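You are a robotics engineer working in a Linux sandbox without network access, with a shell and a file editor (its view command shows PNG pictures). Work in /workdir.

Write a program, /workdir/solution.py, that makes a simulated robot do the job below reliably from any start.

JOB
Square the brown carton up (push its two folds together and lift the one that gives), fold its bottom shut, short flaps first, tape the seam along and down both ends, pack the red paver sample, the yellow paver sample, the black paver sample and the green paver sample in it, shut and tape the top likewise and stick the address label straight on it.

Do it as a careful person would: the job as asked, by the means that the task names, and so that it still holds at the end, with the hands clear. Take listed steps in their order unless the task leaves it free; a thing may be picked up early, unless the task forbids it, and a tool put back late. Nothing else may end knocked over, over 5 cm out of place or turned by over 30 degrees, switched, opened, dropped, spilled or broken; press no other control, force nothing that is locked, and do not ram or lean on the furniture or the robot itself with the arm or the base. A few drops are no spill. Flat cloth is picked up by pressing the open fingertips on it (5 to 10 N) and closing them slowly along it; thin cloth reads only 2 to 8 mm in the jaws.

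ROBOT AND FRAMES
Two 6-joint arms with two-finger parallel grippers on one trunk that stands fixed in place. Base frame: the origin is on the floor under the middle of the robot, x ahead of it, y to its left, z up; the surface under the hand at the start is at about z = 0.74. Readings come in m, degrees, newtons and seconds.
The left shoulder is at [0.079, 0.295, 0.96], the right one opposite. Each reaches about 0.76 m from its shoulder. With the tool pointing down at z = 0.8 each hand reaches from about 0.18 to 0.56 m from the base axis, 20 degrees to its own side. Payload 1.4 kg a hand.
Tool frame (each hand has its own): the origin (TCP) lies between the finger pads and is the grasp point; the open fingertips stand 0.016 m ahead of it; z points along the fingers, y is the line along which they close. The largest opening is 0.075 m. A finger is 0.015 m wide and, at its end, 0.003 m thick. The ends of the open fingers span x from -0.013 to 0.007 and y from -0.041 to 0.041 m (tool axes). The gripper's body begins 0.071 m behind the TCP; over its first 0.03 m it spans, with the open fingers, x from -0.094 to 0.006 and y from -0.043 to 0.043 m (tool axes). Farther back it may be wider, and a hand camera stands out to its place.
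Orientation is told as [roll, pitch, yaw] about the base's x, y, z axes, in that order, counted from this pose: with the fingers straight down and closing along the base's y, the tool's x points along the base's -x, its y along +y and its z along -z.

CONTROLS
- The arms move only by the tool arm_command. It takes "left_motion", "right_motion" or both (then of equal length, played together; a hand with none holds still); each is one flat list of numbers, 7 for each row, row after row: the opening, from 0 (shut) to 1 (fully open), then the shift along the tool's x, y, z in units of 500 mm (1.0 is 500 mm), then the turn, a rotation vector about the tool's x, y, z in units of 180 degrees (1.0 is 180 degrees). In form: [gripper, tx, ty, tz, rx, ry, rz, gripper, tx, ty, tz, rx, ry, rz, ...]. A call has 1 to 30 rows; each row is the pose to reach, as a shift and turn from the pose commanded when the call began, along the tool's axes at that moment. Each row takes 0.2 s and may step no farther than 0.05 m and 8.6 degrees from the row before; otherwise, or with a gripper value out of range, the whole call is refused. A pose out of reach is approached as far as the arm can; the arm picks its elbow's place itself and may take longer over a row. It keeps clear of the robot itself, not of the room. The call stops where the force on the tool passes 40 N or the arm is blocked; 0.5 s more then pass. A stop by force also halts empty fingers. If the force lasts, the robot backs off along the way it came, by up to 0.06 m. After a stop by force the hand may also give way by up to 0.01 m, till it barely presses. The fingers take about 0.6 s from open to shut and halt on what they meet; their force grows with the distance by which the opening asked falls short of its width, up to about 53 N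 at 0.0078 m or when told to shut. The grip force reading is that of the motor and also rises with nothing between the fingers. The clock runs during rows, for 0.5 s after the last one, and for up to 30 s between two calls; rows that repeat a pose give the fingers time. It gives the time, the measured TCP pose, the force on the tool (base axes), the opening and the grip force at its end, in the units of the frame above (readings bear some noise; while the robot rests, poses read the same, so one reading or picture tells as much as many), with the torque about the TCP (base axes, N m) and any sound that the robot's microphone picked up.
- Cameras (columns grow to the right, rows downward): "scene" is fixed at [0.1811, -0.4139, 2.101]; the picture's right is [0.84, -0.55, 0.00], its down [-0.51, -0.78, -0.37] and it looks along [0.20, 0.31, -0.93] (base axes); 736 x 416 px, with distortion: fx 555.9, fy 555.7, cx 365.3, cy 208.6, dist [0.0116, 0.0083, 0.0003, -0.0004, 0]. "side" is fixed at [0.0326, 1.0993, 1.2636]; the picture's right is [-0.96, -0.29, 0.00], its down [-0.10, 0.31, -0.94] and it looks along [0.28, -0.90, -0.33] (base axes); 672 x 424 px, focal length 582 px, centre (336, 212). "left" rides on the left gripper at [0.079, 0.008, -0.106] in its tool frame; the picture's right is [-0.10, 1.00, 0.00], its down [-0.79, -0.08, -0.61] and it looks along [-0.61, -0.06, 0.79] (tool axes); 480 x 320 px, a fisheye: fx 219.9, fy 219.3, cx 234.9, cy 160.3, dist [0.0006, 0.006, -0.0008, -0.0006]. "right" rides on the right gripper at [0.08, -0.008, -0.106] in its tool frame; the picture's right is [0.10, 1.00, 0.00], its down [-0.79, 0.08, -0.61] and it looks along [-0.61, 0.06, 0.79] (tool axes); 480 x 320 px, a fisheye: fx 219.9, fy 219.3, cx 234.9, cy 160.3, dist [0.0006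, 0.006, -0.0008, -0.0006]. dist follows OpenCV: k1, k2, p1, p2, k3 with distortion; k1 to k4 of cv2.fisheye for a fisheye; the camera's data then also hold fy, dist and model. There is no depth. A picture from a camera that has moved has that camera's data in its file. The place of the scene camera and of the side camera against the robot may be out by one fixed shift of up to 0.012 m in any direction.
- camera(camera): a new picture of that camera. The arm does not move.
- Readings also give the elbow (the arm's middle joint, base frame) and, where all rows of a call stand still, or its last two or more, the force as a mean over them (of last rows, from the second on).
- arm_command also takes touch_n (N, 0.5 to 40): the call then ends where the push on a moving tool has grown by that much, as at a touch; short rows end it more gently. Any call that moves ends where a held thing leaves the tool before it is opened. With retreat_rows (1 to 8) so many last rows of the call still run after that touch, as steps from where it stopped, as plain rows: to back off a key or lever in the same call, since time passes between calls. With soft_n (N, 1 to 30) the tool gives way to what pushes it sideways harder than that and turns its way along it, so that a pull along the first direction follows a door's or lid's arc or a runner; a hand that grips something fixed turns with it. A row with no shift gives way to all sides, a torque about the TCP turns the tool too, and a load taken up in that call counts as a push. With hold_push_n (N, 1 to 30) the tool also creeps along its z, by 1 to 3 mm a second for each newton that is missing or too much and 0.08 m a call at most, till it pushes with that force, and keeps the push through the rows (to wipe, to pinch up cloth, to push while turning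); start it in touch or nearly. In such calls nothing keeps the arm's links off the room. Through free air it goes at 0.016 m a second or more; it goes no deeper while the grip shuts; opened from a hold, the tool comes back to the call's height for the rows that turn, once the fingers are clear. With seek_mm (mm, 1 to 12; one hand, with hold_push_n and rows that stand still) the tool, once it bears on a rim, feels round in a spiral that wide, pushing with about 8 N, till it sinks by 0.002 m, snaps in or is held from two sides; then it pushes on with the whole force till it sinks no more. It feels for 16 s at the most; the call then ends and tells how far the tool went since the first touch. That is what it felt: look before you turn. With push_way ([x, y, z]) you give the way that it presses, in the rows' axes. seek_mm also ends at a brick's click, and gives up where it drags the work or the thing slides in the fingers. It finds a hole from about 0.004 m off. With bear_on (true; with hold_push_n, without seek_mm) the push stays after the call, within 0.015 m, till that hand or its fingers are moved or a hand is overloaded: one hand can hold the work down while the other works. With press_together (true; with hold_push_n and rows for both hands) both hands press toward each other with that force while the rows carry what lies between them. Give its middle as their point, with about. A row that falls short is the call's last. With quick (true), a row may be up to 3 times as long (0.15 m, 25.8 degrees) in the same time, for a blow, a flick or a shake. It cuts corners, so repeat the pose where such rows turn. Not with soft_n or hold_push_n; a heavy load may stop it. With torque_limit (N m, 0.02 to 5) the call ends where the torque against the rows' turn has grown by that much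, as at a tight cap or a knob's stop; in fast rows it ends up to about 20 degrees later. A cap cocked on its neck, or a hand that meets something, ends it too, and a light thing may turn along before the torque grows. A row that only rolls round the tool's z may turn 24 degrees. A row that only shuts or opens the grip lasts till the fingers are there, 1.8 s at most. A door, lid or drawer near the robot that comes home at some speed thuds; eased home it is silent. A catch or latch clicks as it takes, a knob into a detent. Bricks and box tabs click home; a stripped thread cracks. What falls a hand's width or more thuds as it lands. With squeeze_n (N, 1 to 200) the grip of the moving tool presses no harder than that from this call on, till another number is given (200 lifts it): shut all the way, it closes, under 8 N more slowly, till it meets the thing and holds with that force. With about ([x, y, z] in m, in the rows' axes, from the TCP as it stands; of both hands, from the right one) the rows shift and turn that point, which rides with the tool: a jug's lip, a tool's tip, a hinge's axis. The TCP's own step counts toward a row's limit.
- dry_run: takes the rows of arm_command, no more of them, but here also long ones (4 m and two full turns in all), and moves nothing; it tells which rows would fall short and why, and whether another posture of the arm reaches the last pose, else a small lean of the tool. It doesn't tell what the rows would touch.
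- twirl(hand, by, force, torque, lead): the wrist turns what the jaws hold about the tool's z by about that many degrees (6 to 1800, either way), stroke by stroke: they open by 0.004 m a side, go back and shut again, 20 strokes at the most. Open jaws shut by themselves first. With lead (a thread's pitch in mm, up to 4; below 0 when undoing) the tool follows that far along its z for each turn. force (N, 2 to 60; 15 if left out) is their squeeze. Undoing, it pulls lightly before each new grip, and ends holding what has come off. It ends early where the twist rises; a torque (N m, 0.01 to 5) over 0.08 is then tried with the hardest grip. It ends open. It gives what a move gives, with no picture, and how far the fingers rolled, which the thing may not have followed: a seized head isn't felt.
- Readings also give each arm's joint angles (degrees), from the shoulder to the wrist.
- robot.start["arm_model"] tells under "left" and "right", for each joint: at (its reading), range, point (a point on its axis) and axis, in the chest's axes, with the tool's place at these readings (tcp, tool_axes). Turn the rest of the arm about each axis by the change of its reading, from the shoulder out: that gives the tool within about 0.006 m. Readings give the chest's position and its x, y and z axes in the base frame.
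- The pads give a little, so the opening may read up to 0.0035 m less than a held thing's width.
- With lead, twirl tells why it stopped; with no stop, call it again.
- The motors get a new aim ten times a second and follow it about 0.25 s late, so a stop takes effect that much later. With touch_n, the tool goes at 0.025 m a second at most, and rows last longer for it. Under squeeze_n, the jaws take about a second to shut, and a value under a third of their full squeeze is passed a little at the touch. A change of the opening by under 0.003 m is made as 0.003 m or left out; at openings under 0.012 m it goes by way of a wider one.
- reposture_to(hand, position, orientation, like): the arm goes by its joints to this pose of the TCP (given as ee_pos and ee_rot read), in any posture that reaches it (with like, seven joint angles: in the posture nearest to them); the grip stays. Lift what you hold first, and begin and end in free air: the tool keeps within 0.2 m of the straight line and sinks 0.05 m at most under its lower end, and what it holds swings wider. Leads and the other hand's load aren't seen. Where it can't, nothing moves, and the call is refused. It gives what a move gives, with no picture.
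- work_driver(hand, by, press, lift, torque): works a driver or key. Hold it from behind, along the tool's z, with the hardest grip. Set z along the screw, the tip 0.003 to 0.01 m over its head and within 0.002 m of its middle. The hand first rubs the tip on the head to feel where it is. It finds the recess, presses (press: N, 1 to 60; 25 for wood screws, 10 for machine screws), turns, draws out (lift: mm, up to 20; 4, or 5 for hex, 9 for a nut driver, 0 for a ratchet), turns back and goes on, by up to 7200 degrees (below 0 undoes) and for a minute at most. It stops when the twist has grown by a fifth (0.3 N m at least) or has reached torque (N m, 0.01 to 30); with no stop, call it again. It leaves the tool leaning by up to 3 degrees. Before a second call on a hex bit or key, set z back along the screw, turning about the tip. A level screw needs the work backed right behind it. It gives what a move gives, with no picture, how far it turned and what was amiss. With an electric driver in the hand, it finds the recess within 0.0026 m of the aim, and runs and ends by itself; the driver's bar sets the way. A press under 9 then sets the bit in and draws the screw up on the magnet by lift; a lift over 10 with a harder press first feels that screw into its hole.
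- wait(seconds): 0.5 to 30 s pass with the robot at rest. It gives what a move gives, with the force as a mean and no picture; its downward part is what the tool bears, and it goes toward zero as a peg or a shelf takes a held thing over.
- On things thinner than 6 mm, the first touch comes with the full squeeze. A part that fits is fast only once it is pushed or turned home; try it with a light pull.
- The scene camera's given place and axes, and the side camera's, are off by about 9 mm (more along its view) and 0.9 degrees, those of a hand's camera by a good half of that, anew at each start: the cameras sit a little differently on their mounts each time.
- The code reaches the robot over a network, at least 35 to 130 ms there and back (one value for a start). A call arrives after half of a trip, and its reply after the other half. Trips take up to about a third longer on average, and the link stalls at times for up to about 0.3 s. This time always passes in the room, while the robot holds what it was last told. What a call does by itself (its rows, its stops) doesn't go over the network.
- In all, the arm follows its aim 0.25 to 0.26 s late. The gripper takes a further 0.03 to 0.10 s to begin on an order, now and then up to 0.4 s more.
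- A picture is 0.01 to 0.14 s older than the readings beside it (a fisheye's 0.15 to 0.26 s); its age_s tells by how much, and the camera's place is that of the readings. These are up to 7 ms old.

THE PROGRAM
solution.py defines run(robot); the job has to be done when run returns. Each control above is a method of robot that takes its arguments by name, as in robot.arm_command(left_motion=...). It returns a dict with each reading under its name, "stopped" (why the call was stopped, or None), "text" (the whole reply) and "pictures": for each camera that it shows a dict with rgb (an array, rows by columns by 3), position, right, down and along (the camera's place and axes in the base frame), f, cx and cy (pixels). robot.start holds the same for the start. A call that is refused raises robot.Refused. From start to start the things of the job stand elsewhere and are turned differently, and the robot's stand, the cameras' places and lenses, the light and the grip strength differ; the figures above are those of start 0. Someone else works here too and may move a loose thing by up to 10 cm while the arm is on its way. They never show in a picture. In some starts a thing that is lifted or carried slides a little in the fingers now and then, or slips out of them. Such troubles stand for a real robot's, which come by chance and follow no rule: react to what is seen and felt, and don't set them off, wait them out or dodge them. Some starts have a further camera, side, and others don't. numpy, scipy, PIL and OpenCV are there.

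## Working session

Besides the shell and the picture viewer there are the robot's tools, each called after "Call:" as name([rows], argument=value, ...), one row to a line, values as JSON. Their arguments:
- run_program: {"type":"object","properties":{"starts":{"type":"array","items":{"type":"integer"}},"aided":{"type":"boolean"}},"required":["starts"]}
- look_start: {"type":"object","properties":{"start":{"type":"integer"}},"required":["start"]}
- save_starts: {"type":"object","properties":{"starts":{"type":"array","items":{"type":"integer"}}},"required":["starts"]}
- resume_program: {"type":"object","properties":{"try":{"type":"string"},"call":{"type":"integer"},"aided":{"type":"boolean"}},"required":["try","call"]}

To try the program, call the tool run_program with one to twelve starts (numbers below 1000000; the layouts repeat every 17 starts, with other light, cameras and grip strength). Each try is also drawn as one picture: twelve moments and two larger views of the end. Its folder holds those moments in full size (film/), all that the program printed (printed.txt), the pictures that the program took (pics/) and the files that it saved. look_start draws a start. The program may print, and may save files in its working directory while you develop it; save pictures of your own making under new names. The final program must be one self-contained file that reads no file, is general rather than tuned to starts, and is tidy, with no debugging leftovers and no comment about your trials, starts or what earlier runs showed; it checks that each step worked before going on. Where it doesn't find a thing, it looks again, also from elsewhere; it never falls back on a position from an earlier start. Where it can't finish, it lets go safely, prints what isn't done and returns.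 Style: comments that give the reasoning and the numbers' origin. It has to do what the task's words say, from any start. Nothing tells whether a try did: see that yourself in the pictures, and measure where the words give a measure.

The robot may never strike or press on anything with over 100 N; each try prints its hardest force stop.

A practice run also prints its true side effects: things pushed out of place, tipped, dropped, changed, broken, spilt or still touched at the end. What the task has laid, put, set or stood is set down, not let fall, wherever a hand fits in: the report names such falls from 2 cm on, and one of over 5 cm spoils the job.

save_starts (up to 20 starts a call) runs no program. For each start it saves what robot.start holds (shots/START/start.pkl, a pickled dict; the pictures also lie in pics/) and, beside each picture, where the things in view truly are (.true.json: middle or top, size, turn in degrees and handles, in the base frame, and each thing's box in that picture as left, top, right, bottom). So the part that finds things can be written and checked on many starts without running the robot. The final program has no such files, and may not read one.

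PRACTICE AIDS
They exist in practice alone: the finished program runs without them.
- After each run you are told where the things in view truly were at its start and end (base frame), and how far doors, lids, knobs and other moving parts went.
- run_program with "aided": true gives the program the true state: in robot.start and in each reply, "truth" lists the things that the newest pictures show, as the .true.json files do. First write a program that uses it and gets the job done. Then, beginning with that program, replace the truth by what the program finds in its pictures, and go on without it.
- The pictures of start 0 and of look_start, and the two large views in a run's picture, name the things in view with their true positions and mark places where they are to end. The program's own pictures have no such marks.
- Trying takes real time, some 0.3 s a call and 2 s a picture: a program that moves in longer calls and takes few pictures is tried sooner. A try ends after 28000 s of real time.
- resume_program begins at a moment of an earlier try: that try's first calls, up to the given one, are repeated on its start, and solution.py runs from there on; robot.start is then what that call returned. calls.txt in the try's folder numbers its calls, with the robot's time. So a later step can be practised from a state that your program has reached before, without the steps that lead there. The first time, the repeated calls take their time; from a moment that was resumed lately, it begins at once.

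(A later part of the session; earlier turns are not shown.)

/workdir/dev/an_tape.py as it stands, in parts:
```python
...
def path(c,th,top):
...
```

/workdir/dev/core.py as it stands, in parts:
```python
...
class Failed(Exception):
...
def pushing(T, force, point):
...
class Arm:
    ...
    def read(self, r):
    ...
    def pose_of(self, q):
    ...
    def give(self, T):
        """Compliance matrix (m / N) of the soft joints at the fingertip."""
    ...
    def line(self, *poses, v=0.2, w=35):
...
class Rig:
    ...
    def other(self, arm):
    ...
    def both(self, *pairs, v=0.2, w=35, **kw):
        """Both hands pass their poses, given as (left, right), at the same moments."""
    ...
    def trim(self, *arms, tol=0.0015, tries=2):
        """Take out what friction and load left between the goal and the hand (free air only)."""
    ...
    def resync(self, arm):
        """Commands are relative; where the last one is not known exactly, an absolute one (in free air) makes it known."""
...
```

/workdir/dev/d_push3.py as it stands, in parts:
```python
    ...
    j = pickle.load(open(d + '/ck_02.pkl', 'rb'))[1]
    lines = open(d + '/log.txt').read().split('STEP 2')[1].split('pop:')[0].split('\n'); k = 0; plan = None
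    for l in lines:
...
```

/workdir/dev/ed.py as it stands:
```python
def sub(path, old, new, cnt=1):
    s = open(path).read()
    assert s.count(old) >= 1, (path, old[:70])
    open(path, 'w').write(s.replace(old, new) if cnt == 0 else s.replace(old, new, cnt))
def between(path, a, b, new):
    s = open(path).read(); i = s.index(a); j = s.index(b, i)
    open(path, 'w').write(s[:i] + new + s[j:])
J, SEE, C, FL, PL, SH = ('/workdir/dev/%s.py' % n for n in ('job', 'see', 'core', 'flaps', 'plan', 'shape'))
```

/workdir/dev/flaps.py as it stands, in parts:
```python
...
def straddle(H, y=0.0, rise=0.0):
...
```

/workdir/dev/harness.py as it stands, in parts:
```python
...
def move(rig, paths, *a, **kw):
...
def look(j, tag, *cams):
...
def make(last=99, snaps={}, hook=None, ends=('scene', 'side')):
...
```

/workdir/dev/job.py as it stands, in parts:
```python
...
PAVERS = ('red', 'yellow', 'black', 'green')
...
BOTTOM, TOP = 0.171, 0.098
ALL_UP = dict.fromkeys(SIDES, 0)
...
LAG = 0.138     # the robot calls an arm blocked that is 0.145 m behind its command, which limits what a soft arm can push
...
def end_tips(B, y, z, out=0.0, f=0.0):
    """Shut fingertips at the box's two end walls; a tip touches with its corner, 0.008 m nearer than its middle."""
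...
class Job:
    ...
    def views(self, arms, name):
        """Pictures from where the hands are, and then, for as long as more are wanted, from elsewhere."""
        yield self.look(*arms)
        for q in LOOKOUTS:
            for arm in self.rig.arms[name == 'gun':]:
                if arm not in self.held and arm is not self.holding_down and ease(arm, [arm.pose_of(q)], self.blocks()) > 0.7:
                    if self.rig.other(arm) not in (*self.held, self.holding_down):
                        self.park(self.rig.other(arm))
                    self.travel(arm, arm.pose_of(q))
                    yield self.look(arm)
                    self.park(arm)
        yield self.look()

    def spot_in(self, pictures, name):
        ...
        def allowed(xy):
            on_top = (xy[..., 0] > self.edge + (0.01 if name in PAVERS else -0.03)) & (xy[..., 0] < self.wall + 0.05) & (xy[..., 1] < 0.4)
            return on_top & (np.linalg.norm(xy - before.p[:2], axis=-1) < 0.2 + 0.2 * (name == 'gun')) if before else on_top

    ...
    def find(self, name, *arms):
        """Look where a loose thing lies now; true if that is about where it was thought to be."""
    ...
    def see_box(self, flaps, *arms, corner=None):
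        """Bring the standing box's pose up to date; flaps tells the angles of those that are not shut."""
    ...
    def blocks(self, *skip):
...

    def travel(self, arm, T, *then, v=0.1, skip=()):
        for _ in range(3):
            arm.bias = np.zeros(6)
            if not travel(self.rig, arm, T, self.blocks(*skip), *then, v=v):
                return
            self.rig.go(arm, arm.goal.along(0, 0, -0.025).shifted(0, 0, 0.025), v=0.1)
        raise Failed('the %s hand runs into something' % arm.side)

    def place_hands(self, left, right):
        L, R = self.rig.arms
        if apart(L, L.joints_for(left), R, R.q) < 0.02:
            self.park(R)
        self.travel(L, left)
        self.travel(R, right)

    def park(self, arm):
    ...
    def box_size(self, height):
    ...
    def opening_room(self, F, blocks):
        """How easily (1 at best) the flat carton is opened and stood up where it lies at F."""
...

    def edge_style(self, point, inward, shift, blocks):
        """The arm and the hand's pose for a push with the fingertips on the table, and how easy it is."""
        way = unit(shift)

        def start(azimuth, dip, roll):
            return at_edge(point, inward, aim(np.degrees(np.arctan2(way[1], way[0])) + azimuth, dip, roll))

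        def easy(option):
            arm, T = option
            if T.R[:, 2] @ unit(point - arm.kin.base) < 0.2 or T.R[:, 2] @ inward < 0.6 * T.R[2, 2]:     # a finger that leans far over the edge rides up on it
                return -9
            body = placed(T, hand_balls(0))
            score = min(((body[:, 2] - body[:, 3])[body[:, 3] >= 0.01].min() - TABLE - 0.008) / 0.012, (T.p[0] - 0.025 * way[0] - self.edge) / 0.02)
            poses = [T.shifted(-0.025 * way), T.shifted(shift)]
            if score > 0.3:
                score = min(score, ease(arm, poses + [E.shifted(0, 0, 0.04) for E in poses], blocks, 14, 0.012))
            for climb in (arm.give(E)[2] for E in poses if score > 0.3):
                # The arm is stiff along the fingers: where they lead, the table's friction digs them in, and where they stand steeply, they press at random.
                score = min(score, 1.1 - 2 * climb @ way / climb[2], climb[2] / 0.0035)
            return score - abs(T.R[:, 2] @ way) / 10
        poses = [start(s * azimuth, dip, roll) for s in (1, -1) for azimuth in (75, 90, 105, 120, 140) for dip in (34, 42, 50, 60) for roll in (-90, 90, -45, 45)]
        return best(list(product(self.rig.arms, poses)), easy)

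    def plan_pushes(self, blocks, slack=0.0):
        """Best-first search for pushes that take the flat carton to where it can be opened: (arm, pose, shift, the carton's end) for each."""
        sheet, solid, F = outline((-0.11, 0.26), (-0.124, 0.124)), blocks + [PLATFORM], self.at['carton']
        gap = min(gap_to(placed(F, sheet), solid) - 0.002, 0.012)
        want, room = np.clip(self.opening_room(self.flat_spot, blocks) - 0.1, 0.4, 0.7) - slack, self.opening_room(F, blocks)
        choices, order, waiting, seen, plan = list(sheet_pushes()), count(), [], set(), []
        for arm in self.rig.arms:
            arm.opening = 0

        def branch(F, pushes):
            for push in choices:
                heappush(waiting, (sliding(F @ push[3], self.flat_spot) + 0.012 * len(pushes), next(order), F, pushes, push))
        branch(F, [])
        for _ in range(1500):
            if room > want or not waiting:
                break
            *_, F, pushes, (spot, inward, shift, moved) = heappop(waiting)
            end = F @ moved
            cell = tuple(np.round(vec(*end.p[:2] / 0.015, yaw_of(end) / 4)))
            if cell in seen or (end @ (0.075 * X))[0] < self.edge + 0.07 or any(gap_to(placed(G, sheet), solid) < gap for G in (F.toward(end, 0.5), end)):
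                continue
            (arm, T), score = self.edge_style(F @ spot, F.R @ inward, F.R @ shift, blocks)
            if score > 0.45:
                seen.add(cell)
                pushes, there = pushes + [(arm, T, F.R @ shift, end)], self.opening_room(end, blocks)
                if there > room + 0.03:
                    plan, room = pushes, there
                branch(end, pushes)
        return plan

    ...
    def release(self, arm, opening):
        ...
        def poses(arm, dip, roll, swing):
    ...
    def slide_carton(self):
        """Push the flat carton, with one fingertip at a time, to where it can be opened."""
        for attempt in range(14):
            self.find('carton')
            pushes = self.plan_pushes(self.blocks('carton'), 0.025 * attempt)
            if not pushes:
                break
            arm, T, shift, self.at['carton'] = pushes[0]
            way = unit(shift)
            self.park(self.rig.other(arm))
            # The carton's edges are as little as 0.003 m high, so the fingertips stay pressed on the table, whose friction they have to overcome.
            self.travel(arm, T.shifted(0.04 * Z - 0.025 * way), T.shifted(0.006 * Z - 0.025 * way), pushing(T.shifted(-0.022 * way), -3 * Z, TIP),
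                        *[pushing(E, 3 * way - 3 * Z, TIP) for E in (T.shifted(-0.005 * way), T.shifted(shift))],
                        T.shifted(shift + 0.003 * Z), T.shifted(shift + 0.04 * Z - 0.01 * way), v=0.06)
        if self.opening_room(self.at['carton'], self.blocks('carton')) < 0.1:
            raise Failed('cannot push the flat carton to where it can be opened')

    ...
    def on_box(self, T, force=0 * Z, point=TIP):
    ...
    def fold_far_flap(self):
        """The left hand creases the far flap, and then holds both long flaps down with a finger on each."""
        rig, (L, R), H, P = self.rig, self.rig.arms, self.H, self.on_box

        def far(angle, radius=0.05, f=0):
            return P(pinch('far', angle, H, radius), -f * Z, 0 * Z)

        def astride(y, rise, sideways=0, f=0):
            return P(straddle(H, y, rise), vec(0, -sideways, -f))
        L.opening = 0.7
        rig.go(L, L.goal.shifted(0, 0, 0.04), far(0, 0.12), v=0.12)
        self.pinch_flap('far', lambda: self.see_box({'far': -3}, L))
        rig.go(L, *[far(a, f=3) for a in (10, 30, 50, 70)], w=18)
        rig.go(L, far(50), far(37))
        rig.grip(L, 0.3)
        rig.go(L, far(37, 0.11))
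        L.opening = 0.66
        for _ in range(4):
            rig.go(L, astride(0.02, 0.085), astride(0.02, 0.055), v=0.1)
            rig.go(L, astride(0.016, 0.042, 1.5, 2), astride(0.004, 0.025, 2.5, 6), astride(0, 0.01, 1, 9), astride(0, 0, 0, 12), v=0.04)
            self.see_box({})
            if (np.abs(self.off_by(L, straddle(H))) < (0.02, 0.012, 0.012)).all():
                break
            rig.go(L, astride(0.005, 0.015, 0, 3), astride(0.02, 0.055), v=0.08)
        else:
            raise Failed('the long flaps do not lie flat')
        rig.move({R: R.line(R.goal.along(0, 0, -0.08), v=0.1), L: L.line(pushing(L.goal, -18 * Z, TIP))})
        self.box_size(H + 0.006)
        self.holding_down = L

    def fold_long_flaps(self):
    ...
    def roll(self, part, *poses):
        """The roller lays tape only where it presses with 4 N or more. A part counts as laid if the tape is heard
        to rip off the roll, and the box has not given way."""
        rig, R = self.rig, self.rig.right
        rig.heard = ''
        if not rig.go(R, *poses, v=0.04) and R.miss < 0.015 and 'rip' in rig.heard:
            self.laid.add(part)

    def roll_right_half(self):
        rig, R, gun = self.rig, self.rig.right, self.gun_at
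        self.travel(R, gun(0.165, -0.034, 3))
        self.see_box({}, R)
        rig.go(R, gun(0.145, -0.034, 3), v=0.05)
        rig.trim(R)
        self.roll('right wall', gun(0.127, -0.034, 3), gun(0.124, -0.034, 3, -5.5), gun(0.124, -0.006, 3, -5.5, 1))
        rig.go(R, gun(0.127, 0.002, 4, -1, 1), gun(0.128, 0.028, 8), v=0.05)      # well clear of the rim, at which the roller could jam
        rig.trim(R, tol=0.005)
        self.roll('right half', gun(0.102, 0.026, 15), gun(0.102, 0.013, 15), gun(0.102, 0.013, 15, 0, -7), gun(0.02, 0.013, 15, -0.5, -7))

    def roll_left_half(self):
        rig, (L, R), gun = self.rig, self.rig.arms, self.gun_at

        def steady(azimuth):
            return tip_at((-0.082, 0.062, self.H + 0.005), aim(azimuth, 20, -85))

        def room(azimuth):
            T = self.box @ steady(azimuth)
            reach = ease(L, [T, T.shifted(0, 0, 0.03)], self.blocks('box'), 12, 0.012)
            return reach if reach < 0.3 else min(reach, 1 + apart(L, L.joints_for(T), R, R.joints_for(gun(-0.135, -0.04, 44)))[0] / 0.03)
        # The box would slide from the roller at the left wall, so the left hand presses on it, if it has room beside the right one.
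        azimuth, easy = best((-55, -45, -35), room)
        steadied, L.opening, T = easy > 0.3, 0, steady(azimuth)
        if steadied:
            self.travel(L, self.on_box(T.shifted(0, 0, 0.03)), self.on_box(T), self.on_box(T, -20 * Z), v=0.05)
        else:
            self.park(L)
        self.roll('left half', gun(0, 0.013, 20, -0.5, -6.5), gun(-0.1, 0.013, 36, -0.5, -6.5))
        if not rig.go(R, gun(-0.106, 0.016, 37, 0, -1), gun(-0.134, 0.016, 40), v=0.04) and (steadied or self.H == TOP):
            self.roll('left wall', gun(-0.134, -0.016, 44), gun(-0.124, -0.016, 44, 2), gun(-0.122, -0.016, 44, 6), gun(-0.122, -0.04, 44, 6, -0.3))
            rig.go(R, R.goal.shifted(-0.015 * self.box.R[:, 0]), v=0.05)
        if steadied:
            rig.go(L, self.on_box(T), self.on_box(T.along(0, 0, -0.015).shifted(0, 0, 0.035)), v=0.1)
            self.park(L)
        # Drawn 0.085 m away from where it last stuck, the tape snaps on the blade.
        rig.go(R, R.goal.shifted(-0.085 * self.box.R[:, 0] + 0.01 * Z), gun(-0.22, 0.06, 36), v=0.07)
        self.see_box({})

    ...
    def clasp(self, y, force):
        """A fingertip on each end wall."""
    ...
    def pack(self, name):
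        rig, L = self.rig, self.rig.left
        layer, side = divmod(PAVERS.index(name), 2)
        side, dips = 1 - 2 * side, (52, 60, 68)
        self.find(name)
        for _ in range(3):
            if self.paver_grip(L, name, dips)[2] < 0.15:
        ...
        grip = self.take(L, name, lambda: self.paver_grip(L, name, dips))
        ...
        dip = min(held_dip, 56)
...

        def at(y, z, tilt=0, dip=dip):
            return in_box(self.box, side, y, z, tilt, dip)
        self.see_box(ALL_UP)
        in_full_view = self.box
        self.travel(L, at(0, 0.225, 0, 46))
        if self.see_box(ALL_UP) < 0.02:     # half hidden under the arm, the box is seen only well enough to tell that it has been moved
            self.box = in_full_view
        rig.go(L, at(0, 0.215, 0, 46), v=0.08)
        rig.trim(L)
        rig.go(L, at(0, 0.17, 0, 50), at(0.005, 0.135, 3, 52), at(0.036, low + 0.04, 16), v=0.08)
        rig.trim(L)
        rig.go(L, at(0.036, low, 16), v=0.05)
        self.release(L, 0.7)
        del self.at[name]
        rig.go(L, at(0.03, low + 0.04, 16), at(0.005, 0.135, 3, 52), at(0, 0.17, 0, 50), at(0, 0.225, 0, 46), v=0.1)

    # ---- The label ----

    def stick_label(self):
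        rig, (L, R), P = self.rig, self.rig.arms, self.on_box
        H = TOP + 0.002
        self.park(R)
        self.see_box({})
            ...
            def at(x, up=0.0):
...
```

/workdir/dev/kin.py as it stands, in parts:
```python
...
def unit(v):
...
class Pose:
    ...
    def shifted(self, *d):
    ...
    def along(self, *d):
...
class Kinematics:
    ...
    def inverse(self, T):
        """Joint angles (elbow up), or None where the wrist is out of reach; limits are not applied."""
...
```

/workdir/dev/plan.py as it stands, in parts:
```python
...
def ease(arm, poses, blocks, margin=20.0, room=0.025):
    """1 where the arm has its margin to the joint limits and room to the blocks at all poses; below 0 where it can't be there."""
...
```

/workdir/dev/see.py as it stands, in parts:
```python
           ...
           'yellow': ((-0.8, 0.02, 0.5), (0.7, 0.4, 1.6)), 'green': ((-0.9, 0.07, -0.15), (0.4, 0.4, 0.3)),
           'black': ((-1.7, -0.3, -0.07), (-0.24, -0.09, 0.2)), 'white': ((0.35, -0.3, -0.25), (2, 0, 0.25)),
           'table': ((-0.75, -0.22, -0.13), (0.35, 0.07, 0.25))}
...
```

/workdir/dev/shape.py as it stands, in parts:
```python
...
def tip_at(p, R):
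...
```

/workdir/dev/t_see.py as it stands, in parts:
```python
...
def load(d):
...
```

```bash
cd /workdir/dev; cp job.py job_v7.py; cat > e1.py <<'E'
from ed import *
sub(J, "ease(arm, [arm.pose_of(q)], self.blocks()) > 0.7", "ease(arm, [arm.pose_of(q)], self.blocks(), 5) > 0.7")
sub(J, "(xy[..., 0] < self.wall + 0.05) & (xy[..., 1] < 0.4)", "(xy[..., 0] < self.wall + 0.05) & (xy[..., 1] < 0.4) & (xy[..., 1] > (-0.6 if name in PAVERS else -0.8))")
sub(SEE, "(-0.24, -0.09, 0.2))", "(-0.17, -0.09, 0.2))")
between(J, "    def travel(self", "    def place_hands", '''    def back_off(self, arm):
        self.rig.go(arm, arm.goal.along(0, 0, -0.025).shifted(0, 0, 0.025), v=0.1)

    def travel(self, arm, T, *then, v=0.1, skip=()):
        """Take a free way to T, and then straight ones through further poses. True if the hand is stopped on these."""
        for _ in range(3):
            arm.bias = np.zeros(6)
            if not self.rig.move({arm: way(self.rig, arm, T, self.blocks(*skip))}):
                break
            self.back_off(arm)
        else:
            raise Failed('the %s hand runs into something' % arm.side)
        self.rig.resync(arm)
        if then and self.rig.go(arm, *then, v=v):
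            self.back_off(arm)
            return True
        return False

''')
s = open(PL).read(); open(PL, 'w').write(s[:s.index("\n\ndef travel(")])
sub(J, "def edge_style(self, point, inward, shift, blocks):", "def edge_style(self, point, inward, shift, blocks, jammed):")
sub(J, """                return -9
            body =""", """                return -9
            if any((np.array(T.gap(E)) < (0.04, 20)).all() for E in jammed):
                return -9
            body =""")
between(J, "            for climb in (arm.give(E)[2]", "            return score - abs(T.R[:, 2] @ way) / 10", '''            for give in (arm.give(E) for E in poses if score > 0.3):
                # The arm is stiff along the fingers: where they lead, the table's friction digs them in, and where they stand steeply, they press at random.
                stuck = np.linalg.solve(give, way)
                score = min(score, 1.1 - 2 * give[2] @ way / give[2, 2], give[2, 2] / 0.0035, 0.8 + 2 * stuck[2] / np.linalg.norm(stuck[:2]))
''')
sub(J, "def plan_pushes(self, blocks, slack=0.0):", "def plan_pushes(self, blocks, slack=0.0, jammed=()):")
sub(J, "F.R @ shift, blocks)\n", "F.R @ shift, blocks, jammed)\n")
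between(J, "        for attempt in range(14):", "        if self.opening_room(self.at['carton'], self.blocks('carton')) < 0.1", '''        jammed = []
        for attempt in range(14):
            self.find('carton')
            pushes = self.plan_pushes(self.blocks('carton'), 0.025 * attempt, jammed)
            if not pushes:
                break
            arm, T, shift, end = pushes[0]
            way = unit(shift)
            self.park(self.rig.other(arm))
            # The carton's edges are as little as 0.003 m high, so the fingertips stay pressed on the table, whose friction they have to overcome.
            if self.travel(arm, T.shifted(0.04 * Z - 0.025 * way), T.shifted(0.006 * Z - 0.025 * way), pushing(T.shifted(-0.022 * way), -3 * Z, TIP),
                           *[pushing(E, 3 * way - 3 * Z, TIP) for E in (T.shifted(-0.005 * way), T.shifted(shift))],
                           T.shifted(shift + 0.003 * Z), T.shifted(shift + 0.04 * Z - 0.01 * way), v=0.06):
                jammed.append(T)
            else:
                self.at['carton'] = end
''')
sub(J, """        rig.move({R: R.line(R.goal.along(0, 0, -0.08), v=0.1), L: L.line(pushing(L.goal, -18 * Z, TIP))})
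        self.box_size(H + 0.006)
        self.holding_down = L
""", """        rig.go(R, R.goal.along(0, 0, -0.08), v=0.1)
        self.box_size(H + 0.006)
        self.holding_down = L

    def bear_down(self, arm, force):
        \"\"\"Press where the hand is, with that force or as much of it as the arm can give.\"\"\"
        T = arm.goal
        force = min(force, (LAG - max(arm.at.p[2] - T.p[2], 0)) / np.linalg.norm(arm.give(T) @ Z))
        for share in (1, 0.9, 0.8):
            if not self.rig.go(arm, pushing(T, -share * force * Z, TIP), v=0.05):
                return
""")
sub(J, """        self.travel(R, gun(0.165, -0.034, 3))
""", """        self.travel(R, gun(0.165, -0.034, 3))
        self.bear_down(rig.left, 18)
""")
sub(J, """self.on_box(T), self.on_box(T, -20 * Z), v=0.05)
""", """self.on_box(T), self.on_box(T, -5 * Z), v=0.05)
            self.bear_down(L, 20)
""")
E
python e1.py; grep -n "travel(" harness.py dry.py | head; cat > d_blk.py <<'E'
import pickle
from job import *
np.set_printoptions(precision=3, suppress=True, linewidth=200)
for run in ('112', '109', '102', '103'):
    j = pickle.load(open(f'../runs/083_start{run}/ck_06.pkl','rb'))[1]; L = j.rig.left
    for H in (BOTTOM, TOP):
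        print(run, H, [round(LAG / np.linalg.norm(L.give(j.box @ T) @ Z), 1) for T in (straddle(H), *[tip_at((-0.082, 0.062, H + 0.005), aim(a, 20, -85)) for a in (-55, -35)])])
E
python d_blk.py; cat d_push.py dryall.sh
```

```text
harness.py:83:                try: j.travel(L, j.box @ tip_at((-0.17, 0, j.H + 0.04), aim(0, 55))); look(j, 'leg%02d' % i, 'left'); j.park(L)
112 0.171 [np.float64(16.5), np.float64(22.1), np.float64(24.2)]
112 0.098 [np.float64(16.2), np.float64(22.3), np.float64(24.9)]
109 0.171 [np.float64(16.4), np.float64(22.3), np.float64(23.9)]
109 0.098 [np.float64(16.1), np.float64(22.6), np.float64(24.7)]
102 0.171 [np.float64(16.8), np.float64(22.7), np.float64(25.1)]
102 0.098 [np.float64(16.6), np.float64(22.9), np.float64(26.0)]
103 0.171 [np.float64(16.5), np.float64(23.3), np.float64(24.1)]
103 0.098 [np.float64(16.2), np.float64(23.7), np.float64(25.0)]
import sys; sys.path.insert(0,'/workdir/dev')
from dry import *
f = lambda T: '(%.2f %.2f %.0f)' % (*T.p[:2], yaw_of(T))
for lay in map(int, sys.argv[1:]):
    bot = Bot(pickle.load(open('/workdir/shots/9/start.pkl', 'rb'))); j = Dry(bot); j.lay = lay; bot.job, bot.rig = j, j.rig
    t0 = time.time(); j.survey(); j.choose_places(); t1 = time.time()
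    fixed = j.blocks('carton', 'gun', *PAVERS); F = j.at['carton']; s = ''
    for p in j.plan_pushes(fixed):
        F = p[3]; s += ' %s%d%s' % (p[0].side[0], np.linalg.norm(p[2]) * 1000, f(F))
    print(lay, f(j.at['carton']), '->', f(j.flat_spot), 'room %.2f thrust %.0f' % (j.opening_room(j.flat_spot, fixed), j.thrust(j.flat_spot)), s, 'end room %.2f' % j.opening_room(F, fixed), 'cpu %.0f %.0f' % (t1 - t0, time.time() - t1), flush=True)
cd /workdir/dev; export OMP_NUM_THREADS=1 OPENBLAS_NUM_THREADS=1; echo ${@:-0 1 2 3 4 5 6 7 8 9 10 11 12 13 14 15 16} | tr ' ' '\n' | xargs -P2 -n1 python dry.py 2>&1 | sort -n
```

```bash
cd /workdir/dev; grep -n "bear_down\|jammed" job.py | cut -c1-120; export OMP_NUM_THREADS=1; echo "0 1 2 3 4 5 6 7 8|9 10 11 12 13 14 15 16" | tr '|' '\n' | xargs -P2 -I{} sh -c "python d_push.py {}" 2>&1 | sort -n | cut -c1-220
```

```text
289:    def edge_style(self, point, inward, shift, blocks, jammed):
300:            if any((np.array(T.gap(E)) < (0.04, 20)).all() for E in jammed):
315:    def plan_pushes(self, blocks, slack=0.0, jammed=()):
336:            (arm, T), score = self.edge_style(F @ spot, F.R @ inward, F.R @ shift, blocks, jammed)
560:        jammed = []
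563:            pushes = self.plan_pushes(self.blocks('carton'), 0.025 * attempt, jammed)
573:                jammed.append(T)
870:    def bear_down(self, arm, force):
904:        self.bear_down(rig.left, 18)
928:            self.bear_down(L, 20)
0 (0.52 -0.10 -109) -> (0.43 -0.19 -92) room 0.99 thrust 22  l110(0.46 -0.16 -92) r40(0.44 -0.20 -91) end room 0.90 cpu 2 0
1 (0.46 -0.17 -90) -> (0.43 -0.23 -92) room 0.79 thrust 20  r60(0.44 -0.23 -89) end room 0.69 cpu 1 0
2 (0.40 -0.16 -66) -> (0.43 -0.13 -84) room 0.97 thrust 22  r80(0.40 -0.11 -79) r40(0.42 -0.14 -85) end room 0.89 cpu 2 1
3 (0.38 -0.11 -6) -> (0.43 -0.19 -92) room 0.99 thrust 22  r110(0.34 -0.17 -23) r110(0.33 -0.20 -45) l109(0.40 -0.22 -65) r109(0.46 -0.19 -87) end room 0.80 cpu 1 0
4 (0.41 -0.07 -67) -> (0.43 -0.13 -84) room 0.97 thrust 22  r110(0.45 -0.13 -85) end room 0.99 cpu 2 0
5 (0.49 -0.10 -78) -> (0.45 -0.11 -84) room 1.00 thrust 22  l40(0.46 -0.12 -72) r59(0.46 -0.10 -84) r20(0.45 -0.10 -86) end room 0.88 cpu 2 2
6 (0.50 -0.16 -110) -> (0.47 -0.15 -92) room 1.00 thrust 23  r80(0.46 -0.15 -94) end room 1.00 cpu 2 0
7 (0.34 -0.11 -78) -> (0.43 -0.13 -84) room 0.97 thrust 22  r60(0.37 -0.16 -79) r60(0.43 -0.14 -84) end room 0.97 cpu 2 1
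8 (0.51 -0.07 -90) -> (0.47 -0.09 -84) room 1.00 thrust 22  r40(0.47 -0.09 -84) end room 0.85 cpu 2 0
9 (0.41 -0.03 -90) -> (0.43 -0.11 -92) room 1.00 thrust 26  r80(0.43 -0.10 -92) end room 0.80 cpu 2 0
10 (0.34 -0.13 -76) -> (0.41 -0.23 -100) room 0.87 thrust 22  r109(0.40 -0.20 -93) r40(0.40 -0.23 -98) end room 0.79 cpu 1 0
11 (0.49 -0.10 -66) -> (0.45 -0.13 -84) room 0.96 thrust 22  r110(0.46 -0.12 -88) l19(0.46 -0.13 -85) end room 0.98 cpu 2 0
12 (0.51 -0.07 -90) -> (0.47 -0.09 -84) room 1.00 thrust 22  r40(0.47 -0.09 -84) end room 0.85 cpu 2 0
13 (0.40 -0.08 -106) -> (0.43 -0.13 -84) room 0.97 thrust 22  r110(0.37 -0.15 -88) r40(0.37 -0.12 -82) r39(0.39 -0.15 -83) l39(0.43 -0.14 -86) end room 1.00 cpu 2 2
14 (0.51 -0.17 -90) -> (0.43 -0.13 -84) room 0.97 thrust 22  r80(0.43 -0.16 -83) end room 0.82 cpu 1 0
15 (0.39 -0.22 -10) -> (0.43 -0.25 -84) room 0.53 thrust 18  r110(0.35 -0.27 -27) r110(0.36 -0.28 -49) r109(0.43 -0.23 -71) r59(0.42 -0.23 -83) r19(0.43 -0.25 -83) end room 0.51 cpu 1 1
16 (0.49 -0.19 -121) -> (0.43 -0.27 -92) room 0.63 thrust 19  l110(0.45 -0.24 -103) l59(0.42 -0.26 -91) end room 0.63 cpu 1 0
```

```bash
cd /workdir; grep -H "lost its load" runs/0[6-8]*/log.txt | grep EXC | sed 's/runs\///; s/\/log.txt//' | cut -c1-100; cat runs/083_start107/log.txt | grep STOP | cut -c1-140;  grep -h "LABEL" runs/083*/log.txt | cut -c1-220
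```

```text
062_start49:[66|121] take:245 EXC the left hand lost its load
075_start67:[65|115] take:275 EXC the left hand lost its load
082_start85:[66|129] put:310 EXC the right hand lost its load
082_start86:[66|123] put:310 EXC the right hand lost its load
082_start86:[569|1061] roll_right_half:837 EXC the right hand lost its load
082_start90:[226|436] put:310 EXC the right hand lost its load
[414|794] bend_near_flap:772 l e[0 0 0] F[3 0 7] w40.7 r e[-3 -6 -3] F[0 1 5] w46.4 STOP left hand out of reach, approached as far as the ar
[502|976] stick_label:1059 l e[0 0 0] F[ 4  3 -2] w0.1 STOP stopped in row 2 (left hand): the force on the tool passed its limit at 40 N (th
[492|950]   LABEL (-0.002 0.028 -1) share 0.92 {'name': 'address label', 'centre': [0.442, -0.086, 0.84], 'size': [0.076, 0.114, 0.0], 'yaw': -145.0, 'tilt': 0, 'foot_top_z': [0.839, 0.84]}
[500|978]   LABEL (0.005 0.031 -0) share 0.92 {'name': 'address label', 'centre': [0.436, -0.106, 0.84], 'size': [0.076, 0.114, 0.0], 'yaw': -147.0, 'tilt': 0, 'foot_top_z': [0.839, 0.84]}
[528|1037]   LABEL (0.003 0.027 -2) share 0.93 {'name': 'address label', 'centre': [0.428, -0.112, 0.84], 'size': [0.076, 0.114, 0.0], 'yaw': -147.0, 'tilt': 0, 'foot_top_z': [0.84, 0.841]}
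[609|1222]   LABEL (0.004 0.031 -1) share 0.93 {'name': 'address label', 'centre': [0.448, -0.096, 0.84], 'size': [0.076, 0.114, 0.0], 'yaw': -148.0, 'tilt': 0, 'foot_top_z': [0.84, 0.84]}
```

```bash
cd /workdir; python dev/mont.py v/a.png 4 0.75 "runs/083_start10[2379]/p*_leg*_left.png"
```

```text
(no output)
```

View /workdir/v/a.png

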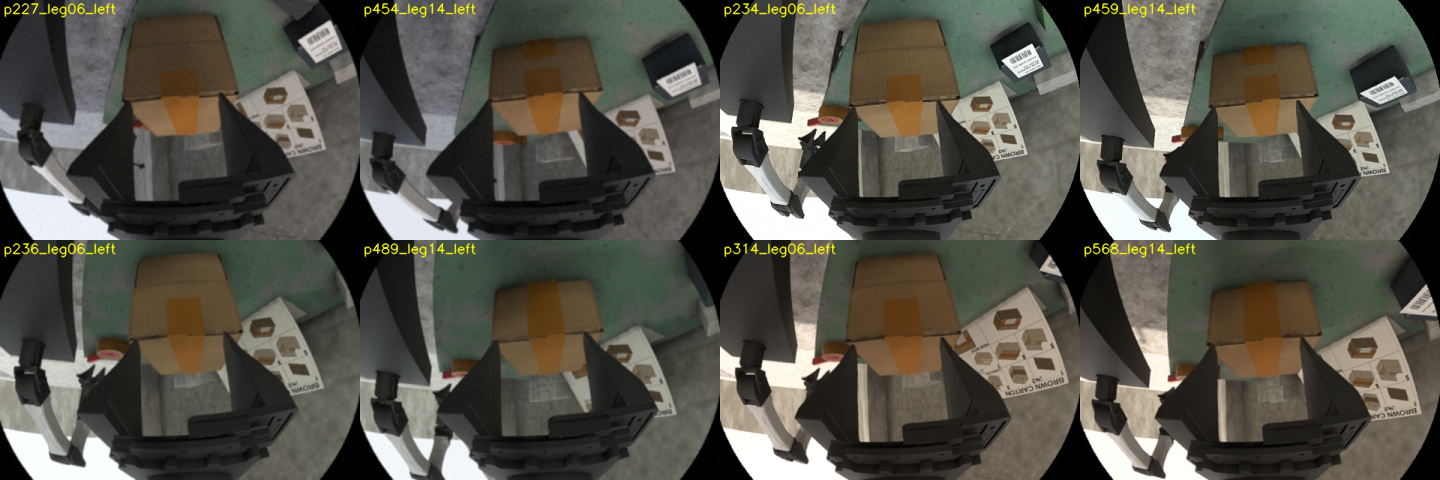

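```bash
cd /workdir; sed -n 1056,1061p dev/job_v7.py; python dev/show.py 083_start107 "STEP 15" 16; grep "=== STEP" runs/083_start109/log.txt | cut -c1-30 | tr '\n' ' '; python dev/show.py 083_start109 "STEP 5" 75 | cut -c1-130 | tail -60
```

```text
        rig.trim(L)
        rig.go(L, at(-0.038), v=0.05)
        rig.trim(L)
        rig.grip(L, 0, rows=5)
        rig.go(L, at(-0.038, 0.015), at(-0.05, 0.04), v=0.03)
        rig.go(L, at(-0.10, 0.10), v=0.06)
/workdir/runs/083_start107
[492|958] === STEP 15 stick the label on
[493|962] stick_label:1040 r e[-3 1 -1] F[2 0 1] w52.8
[494|962] FIT see_box:185 guess (.400 -.122 -54) got (.400 -.122 -54) [-. 9.] share .99 true None ([.465, -.078, .79], -54.0, 90)
[495|962] SEE label True (0.473 0.236 -11) err[-3, 3]), 0, 'tilt', 0) share 0.94
[496|970] stick_label:1052 l e[-2 -2 -3] F[0 0 -1] w30.1
[498|970] SEE label True (0.473 0.235 -10) err[-3, 2]), 1, 'tilt', 0) share 0.94
[499|971] stick_label:1055 l e[-1 0 -1] F[-1 1 0] w30.1
[500|973] stick_label:1057 l e[1 -2 0] F[0 -1 0] w30.1
[501|974] stick_label:1058 l e[-1 0 1] F[-1 0 1] w30.1
[502|976] stick_label:1059 l e[0 0 0] F[4 3 -2] w0.1 STOP stopped in row 2 (left hand): the force on the tool passed its limit at 40 N (the readings
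[503|978] stick_label:1060 l e[-10 -8 -10] F[0 0 -1] w0.1
[504|980] stick_label:1061 l e[-8 -4 -5] F[-2 -1 -2] w0.1
[505|983] stick_label:1070 l e[-8 -5 -11] F[-3 0 0] w0.1
[507|989] stick_label:1072 r e[1 4 2] F[1 1 1]
[509|992] stick_label:1073 l e[0 -3 0] F[-2 -1 1] w0.1
[510|993] stick_label:1074 l e[-1 0 1] F[-2 0 0] w0.1
[0|0] === STEP 0 look the tabl [33|68] === STEP 1 make room [75|134] === STEP 2 square the [113|235] === STEP 3 stand it  [122|255] === STEP 4 fold the  [154|310] === STEP 5 fold the  [182|362] === STEP 6 tape the  [317|684] === STEP 7 turn the  [338|731] === STEP 8 pack the  [377|787] === STEP 9 pack the  [418|847] === STEP 10 pack the [442|884] === STEP 11 pack the [468|925] === STEP 12 fold the [497|974] === STEP 13 fold the [527|1030] === STEP 14 tape th [571|1138] === STEP 15 stick t [611|1223] === STEP 16 put the [171|342] pinch_flap:684 l e[-1 1 -9] F[2 1 -1] w52.9 r e[9 8 5] F[-2 0 11]
[172|343] pinch_flap:685 l e[-1 1 -8] F[4 0 0] w2.6 r e[9 8 5] F[-1 0 11]
[173|348] fold_far_flap:835 l e[-3 4 -3] F[-1 1 5] w2.7 r e[8 8 5] F[0 0 10]
[174|351] fold_far_flap:836 l e[-2 3 -7] F[1 0 0] w2.6 r e[8 8 5] F[0 1 11]
[175|352] fold_far_flap:837 l e[-2 2 -7] F[2 0 -1] w22.6 r e[8 8 5] F[-1 1 11]
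[176|354] fold_far_flap:838 l e[1 -2 -2] F[1 -1 0] w22.6 r e[8 8 5] F[0 1 11]
[177|356] fold_far_flap:841 l e[-2 -1 -4] F[1 0 0] w49.6 r e[8 8 5] F[1 0 11]
[178|359] fold_far_flap:842 l e[-7 2 -3] F[-3 -1 14] w49.6 r e[8 8 5] F[-1 1 11]
[179|359] FIT see_box:185 guess (.412 -.142 -56) got (.409 -.145 -55) [-. 9.] share .99 true (.402 -.144 -56) ([.336, -.184, .864]
[180|361] fold_far_flap:849 l e[-8 2 -5] F[-4 -1 19] w49.6 r e[2 1 0] F[2 1 0] | .402 -.144 -56 z864 lw88 rbf90 lbf90 fbf90 Kbf90
[182|362] checkpoint 06 call 182 real 705
[182|362] === STEP 6 tape the bottom
[183|369] take:343 l e[-8 2 -4] F[-3 0 19] w49.6 r e[-2 -1 2] F[0 0 0] w52.5
[185|369] SEE gun True (0.422 -0.483 54) err[7, 0]), 0, 'tilt', 0) share 0.97
[186|370] take:347 l e[-8 2 -4] F[-3 -1 19] w49.6 r e[0 -2 0] F[2 -2 0] w52.5
[187|372] take:348 l e[-8 2 -4] F[-4 -1 18] w49.6 r e[-3 0 2] F[0 -1 0] w52.5
[188|373] take:348 l e[-8 2 -4] F[-3 -1 17] w49.6 r e[3 0 1] F[-3 0 0] w52.5
[189|375] take:350 l e[-8 2 -4] F[-4 0 18] w49.6 r e[3 -2 2] F[-4 1 0] w52.5
[190|376] take:352 l e[-8 2 -4] F[-4 -1 19] w49.6 r e[2 -2 3] F[0 0 2] w52.5
[191|378] take:352 l e[-8 2 -4] F[-4 0 19] w49.6 r e[2 -1 2] F[-2 0 1] w52.5
[192|379] take:353 l e[-8 2 -4] F[-3 0 18] w49.6 r e[2 -2 2] F[2 0 2] w21.9
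[193|381] take:358 l e[-8 2 -5] F[-4 0 18] w49.6 r e[-3 -1 -5] F[1 -1 -5] w21.9
[194|388] roll_right_half:878 l e[-8 2 -5] F[-4 0 18] w49.6 r e[-1 0 -4] F[3 1 -1] w21.8
[196|388] FIT see_box:185 guess (.409 -.145 -55) got (.408 -.145 -56) [-. 9.] share .98 true None ([.337, -.184, .864], -56.0, 90)
[197|390] roll_right_half:880 l e[-8 2 -5] F[-4 -1 18] w49.6 r e[0 0 -6] F[3 2 -4] w21.8
[198|391] roll_right_half:881 l e[-8 2 -5] F[-3 -1 19] w49.6 r e[1 0 -6] F[4 4 -3] w21.8
[199|393] roll_right_half:881 l e[-8 2 -5] F[-3 0 18] w49.6 r e[1 0 -3] F[1 2 -4] w21.8
[200|396] ODD arm_command ['heard: rip']
[200|396] roll_right_half:882 l e[-8 2 -4] F[-3 0 19] w49.6 r e[1 -2 -8] F[6 2 -4] w21.8 rip
[201|398] roll_right_half:883 l e[-8 2 -5] F[-3 0 18] w49.6 r e[0 -1 -8] F[0 0 -4] w21.8
[202|399] roll_right_half:884 l e[-8 2 -5] F[-3 -1 19] w49.6 r e[-1 -1 -7] F[-1 0 -6] w21.8
[203|400] roll_right_half:884 l e[-8 2 -5] F[-3 0 19] w49.6 r e[0 -1 -6] F[0 0 -6] w21.8
[204|406] ODD arm_command ['heard: rip, rip, rip']
[204|406] roll_right_half:885 l e[-8 2 -5] F[-3 0 18] w49.6 r e[0 1 0] F[0 0 2] w21.8 rip, rip, rip
[205|409] lay_strip:928 l e[1 0 -2] F[2 0 1] w49.6 r e[-1 1 0] F[0 0 3] w21.8
[206|416] roll_left_half:901 l e[-1 2 -7] F[-3 -4 17] r e[-1 1 0] F[0 0 2] w21.8
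[207|422] ODD arm_command ['heard: rip, rip, rip, rip']
[207|422] roll_left_half:904 l e[-1 2 -7] F[-1 -4 17] r e[0 1 1] F[2 0 1] w21.8 rip, rip, rip, rip
[208|424] roll_left_half:905 l e[-1 2 -7] F[-2 -4 18] r e[2 -3 -3] F[3 -2 -6] w21.8
[209|428] ODD arm_command ['heard: rip, snap']
[209|428] roll_left_half:906 l e[0 3 -7] F[-2 -3 18] r e[0 1 15] F[-5 -1 0] w21.8 rip, snap
[210|429] roll_left_half:907 l e[-1 2 -6] F[-2 -3 18] r e[3 -2 -3] F[0 -3 -5] w21.8
[211|432] roll_left_half:909 l e[-1 0 -7] F[-3 -4 -1]
[212|438] roll_left_half:910 l e[2 -3 -3] F[0 0 0]
[213|442] roll_left_half:912 r e[-1 0 -7] F[2 -1 -8] w21.8
[214|442] FIT see_box:185 guess (.408 -.145 -56) got (.410 -.144 -56) [. 9.] share .99 true None ([.338, -.184, .864], -56.0, 90)
[216|454] put:375 r e[-1 -3 2] F[0 0 -4] w21.8
[217|455] put:376 r e[2 -2 1] F[0 0 -2] w21.8
[218|456] put:376 r e[0 -1 2] F[0 0 -4] w21.8
[219|459] put:377 r e[2 2 8] F[-2 0 -2] w21.8
[220|460] put:378 r e[3 1 7] F[-3 0 1] w52.9
[221|462] put:379 r e[-3 0 -4] F[-1 0 0] w52.9
[223|462] SEE gun True (0.425 -0.480 54) err[7, 1]), 0, 'tilt', 0) share 0.97
[224|462] FIT see_box:185 guess (.410 -.144 -56) got (.410 -.144 -56) [. 9.] share .99 true None ([.338, -.184, .864], -56.0, 90)
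[225|468] clasp:953 l e[-1 -3 0] F[-1 -1 1]
[226|473] clasp:953 r e[1 3 4] F[1 0 1]
[227|474] clasp:954 l e[0 2 2] F[-2 1 0] r e[-3 -3 -11] F[1 1 -2]
[228|476] clasp:955 l e[-1 1 0] F[-1 0 1] r e[-1 -3 -2] F[1 1 -1]
[229|477] clasp:955 r e[0 0 -2] F[0 0 -2]
[230|479] clasp:956 l e[-1 1 2] F[-10 0 1] r e[-1 0 -4] F[6 1 -3]
```

```bash
cd /workdir; grep -h "roll_left_half:906\|roll_right_half:882" runs/08[23]*/log.txt | sed 's/  */ /g; s/\[ /[/g' | sed 's/^\[[0-9|]*\] //; s/l e\[[^r]*r e/r e/' | cut -c1-90 | sort | head -60
```

```text
roll_left_half:906 r e[-1 0 7] F[-5 0 -3] w21.9 snap, rip, snap
roll_left_half:906 r e[0 -2 4] F[-6 -2 -3] w21.7 rip
roll_left_half:906 r e[0 0 1] F[-6 -1 -4] w22.0 rip
roll_left_half:906 r e[0 1 15] F[-5 -1 0] w21.8 rip, snap
roll_left_half:906 r e[0 2 16] F[-6 0 1] w21.8 
roll_left_half:906 r e[1 -2 4] F[-6 0 -2] w21.7 rip
roll_left_half:906 r e[1 0 1] F[-4 0 -5] w22.0 rip
roll_left_half:906 r e[1 0 5] F[-3 0 -4] w21.8 rip
roll_left_half:906 r e[1 0 5] F[-7 0 -2] w21.7 rip, rip
roll_left_half:906 r e[2 -1 5] F[-5 -2 -3] w21.8 rip
roll_left_half:906 r e[2 -2 2] F[-6 -1 -4] w21.8 rip, rip
roll_left_half:906 r e[2 0 3] F[-5 -1 -5] w21.8 rip
roll_left_half:906 r e[4 -1 2] F[-6 0 -2] w21.8 rip, rip
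roll_left_half:906 r e[5 0 4] F[-4 -1 -4] w21.8 rip
roll_right_half:882 r e[-1 0 -3] F[5 1 -6] w22.0 rip
roll_right_half:882 r e[-1 1 -8] F[3 -1 -9] w22.0 rip
roll_right_half:882 r e[-2 -1 -7] F[4 -2 -7] w21.8 rip
roll_right_half:882 r e[-2 -2 -4] F[4 -1 -6] w21.7 rip, rip
roll_right_half:882 r e[-2 0 -2] F[5 1 -5] w21.7 rip
roll_right_half:882 r e[-22 -2 -17] F[3 2 -6] w21.7 rip
roll_right_half:882 r e[-3 -2 -5] F[5 -1 -5] w21.7 rip
roll_right_half:882 r e[0 -1 -4] F[7 0 -5] w21.7 rip
roll_right_half:882 r e[0 -1 -5] F[5 1 -5] w21.7 rip
roll_right_half:882 r e[0 -1 -5] F[7 0 -6] w21.9 rip
roll_right_half:882 r e[0 0 -4] F[6 0 -6] w21.8 rip
roll_right_half:882 r e[0 0 -5] F[5 1 -6] w21.8 rip
roll_right_half:882 r e[1 -1 -5] F[5 1 -7] w21.8 rip
roll_right_half:882 r e[1 -2 -8] F[6 2 -4] w21.8 rip
roll_right_half:882 r e[1 0 0] F[4 0 -6] w21.8 rip
```

```bash
cd /workdir/dev; cat > e1.py <<'E'
from ed import *
sub(J, """        if not rig.go(R, *poses, v=0.04) and R.miss < 0.015 and 'rip' in rig.heard:
""", """        stop = rig.go(R, *poses, v=0.04)
        off = (R.at.p - R.goal.p) * (1, 1, 'wall' not in part)
        if not stop and np.linalg.norm(off) < 0.015 and 'rip' in rig.heard:
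""")
between(J, "        self.see_box(ALL_UP)\n        in_full_view", "    # ---- The label", '''        self.see_box(ALL_UP)
        in_full_view = self.box
        try:
            self.travel(L, at(0, 0.225, 0, 46))
            if self.see_box(ALL_UP) < 0.02:     # half hidden under the arm, the box is seen only well enough to tell that it has been moved
                self.box = in_full_view
            rig.go(L, at(0, 0.215, 0, 46), v=0.08)
            rig.trim(L)
            rig.go(L, at(0, 0.17, 0, 50), at(0.005, 0.135, 3, 52), at(0.036, low + 0.04, 16), v=0.08)
            rig.trim(L)
            rig.go(L, at(0.036, low, 16), v=0.05)
        except Upset:
            if (np.abs(self.box.inv() @ L.at.p)[:2] > (LONG - 0.01, WIDE - 0.01)).any():     # else it has slipped into the box
                raise
        self.release(L, 0.7)
        del self.at[name]
        out = [at(0.03, low + 0.04, 16), at(0.005, 0.135, 3, 52), at(0, 0.17, 0, 50)]
        rig.go(L, *[T for T in out if T.p[2] > L.goal.p[2]], at(0, 0.225, 0, 46), v=0.1)

''')
E
python e1.py; cat > ../solution.py <<'E'
import sys; sys.path.insert(0, '/workdir/dev')
import harness
from harness import *
def hook(j):
    rig, (L, R) = j.rig, j.rig.arms
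    j.see_box({}, L)
    j.clasp(-0.017, 8)
    for z in (0.11, 0.13, 0.145, 0.158):
        stop = rig.both(end_tips(j.box, -0.017, z, 0, 8), v=0.04)
        print(z, stop, [(np.round(a.cmd.gap(a.motor), 3), (a.kin.inverse(a.cmd) - a.q).round(1)) for a in rig.arms])
        look(j, 'lift', 'side')
run = harness.make(last=-1, hook=hook)
E
grep "checkpoint 07" ../runs/083_start108/log.txt
```

```text
[201|416] checkpoint 07 call 201 real 888
```

Call:
resume_program(try="083_start108", call=201, aided=true)

```text
start 108: the program ran to its end; ended at 443 s after 17 calls; force stops 0; side effects: sample carton right is still touched; sample carton left is still touched; sample carton right top is still touched; picture: runs/084_start108/film.png
truly, at the start (base frame, m): brown carton middle [0.504, -0.159, 0.742], turned -110.0 degrees; paver sample middle [0.539, 0.231, 0.757], turned 59.0 degrees; brown carton inside top [0.464, -0.145, 0.818], turned -110.0 degrees; paver sample middle [0.411, 0.154, 0.757], turned -96.0 degrees; paver sample middle [0.396, 0.244, 0.757], turned 97.0 degrees; paver sample middle [0.548, 0.123, 0.757], turned 46.0 degrees; address label middle [0.693, 0.14, 0.815], turned -77.0 degrees; brown carton left bottom flap middle [0.439, -0.098, 0.748], turned to 0.0 degrees (shut 90.0, open 0.0); brown carton front bottom flap middle [0.423, -0.129, 0.742], turned to 0.0 degrees (shut 90.0, open 0.0); brown carton back bottom flap middle [0.371, -0.27, 0.751], turned to 0.0 degrees (shut 90.0, open 0.0); brown carton left wall middle [0.516, -0.126, 0.748], turned to 2.0 degrees (shut 90.0, open 0.0); brown carton right bottom flap middle [0.362, -0.304, 0.744], turned to -0.0 degrees (shut 90.0, open 0.0); brown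 carton back wall middle [0.452, -0.3, 0.751], turned to 178.0 degrees (shut 90.0, open 0.0); brown carton left top flap middle [0.593, -0.155, 0.748], turned to 0.0 degrees (shut 90.0, open 0.0); brown carton front top flap middle [0.585, -0.189, 0.742], turned to 0.0 degrees (shut 90.0, open 0.0)
truly, at the end (base frame, m): brown carton middle [0.47, -0.116, 0.887], turned -53.0 degrees; paver sample middle [0.539, 0.231, 0.757], turned 59.0 degrees; paver sample middle [0.411, 0.154, 0.757], turned -96.0 degrees; paver sample middle [0.396, 0.244, 0.757], turned 97.0 degrees; paver sample middle [0.548, 0.123, 0.757], turned 46.0 degrees; address label middle [0.693, 0.14, 0.815], turned -77.0 degrees; brown carton right top flap middle [0.45, -0.274, 0.908], turned to -0.0 degrees (shut 90.0, open 0.0); brown carton left top flap middle [0.317, -0.096, 0.912], turned to 0.8 degrees (shut 90.0, open 0.0); brown carton left wall middle [0.354, -0.066, 0.845], turned to 87.4 degrees (shut 90.0, open 0.0); brown carton right wall middle [0.487, -0.245, 0.841], turned to 87.4 degrees (shut 90.0, open 0.0); brown carton left bottom flap middle [0.398, -0.08, 0.809], turned to 89.9 degrees (shut 90.0, open 0.0); brown carton right bottom flap middle [0.484, -0.2, 0.804], turned to 89.9 degrees (shut 90.0, open 0.0); brown carton front top flap middle [0.43, -0.147, 0.957], turned to 1.1 degrees (shut 90.0, open 0.0); brown carton front bottom flap middle [0.466, -0.117, 0.826], turned to 90.2 degrees (shut 90.0, open 0.0); brown carton back top flap middle [0.332, -0.226, 0.869], turned to -0.5 degrees (shut 90.0, open 0.0); brown carton back wall middle [0.372, -0.195, 0.798], turned to 92.6 degrees (shut 90.0, open 0.0)
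truly, parts that move: brown carton left bottom flap turns from 90 (shut) to 0 (open) degrees: 0 at the start, -0.4 to 128.1 on the way, 89.9 at the end; brown carton front bottom flap turns from 90 (shut) to 0 (open) degrees: 0 at the start, -0.9 to 90.3 on the way, 90.2 at the end; brown carton back bottom flap turns from 90 (shut) to 0 (open) degrees: 0 at the start, -20.8 to 90.3 on the way, 90.3 at the end; brown carton left wall turns from 90 (shut) to 0 (open) degrees: 2 at the start, 2 to 135 on the way, 87.4 at the end; brown carton right bottom flap turns from 90 (shut) to 0 (open) degrees: -0 at the start, -0 to 113 on the way, 89.9 at the end; brown carton back wall turns from 90 (shut) to 0 (open) degrees: 178 at the start, 45 to 178 on the way, 92.6 at the end; brown carton left top flap turns from 90 (shut) to 0 (open) degrees: 0 at the start, 0 to 2.1 on the way, 0.8 at the end; brown carton front top flap turns from 90 (shut) to 0 (open) degrees: 0 at the start, -3.3 to 5.4 on the way, 1.1 at the end
0.11 None [(array([ 0.067, 12.119]), array([ 0.1, -1.6, -2.4, -7.9,  0.1,  1.5])), (array([0.038, 8.139]), array([ 1.8, -0.7,  1.4,  5.8, -3.8,  1. ]))]
0.13 None [(array([ 0.065, 11.735]), array([ 0.1, -1.3, -2.6, -7.6,  0.1,  1.4])), (array([0.038, 8.176]), array([ 1.8, -0.9,  1.6,  5.6, -3.8,  1.2]))]
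0.145 None [(array([ 0.063, 11.671]), array([-0.1, -1.1, -2.3, -8. ,  0.1,  1.4])), (array([0.037, 7.758]), array([ 1.8, -1.2,  2. ,  5.1, -3.8,  1.3]))]
0.158 None [(array([ 0.064, 11.941]), array([-0. , -1.3, -2.3, -8. ,  0.1,  1.4])), (array([0.037, 7.979]), array([ 1.8, -0.7,  0.9,  5.9, -3.8,  1.3]))]
^^^^^^^^^^
  File "/workdir/dev/harness.py", line 88, in run
    print('done to', i)
                     ^
UnboundLocalError: cannot access local variable 'i' where it is not associated with a value
```

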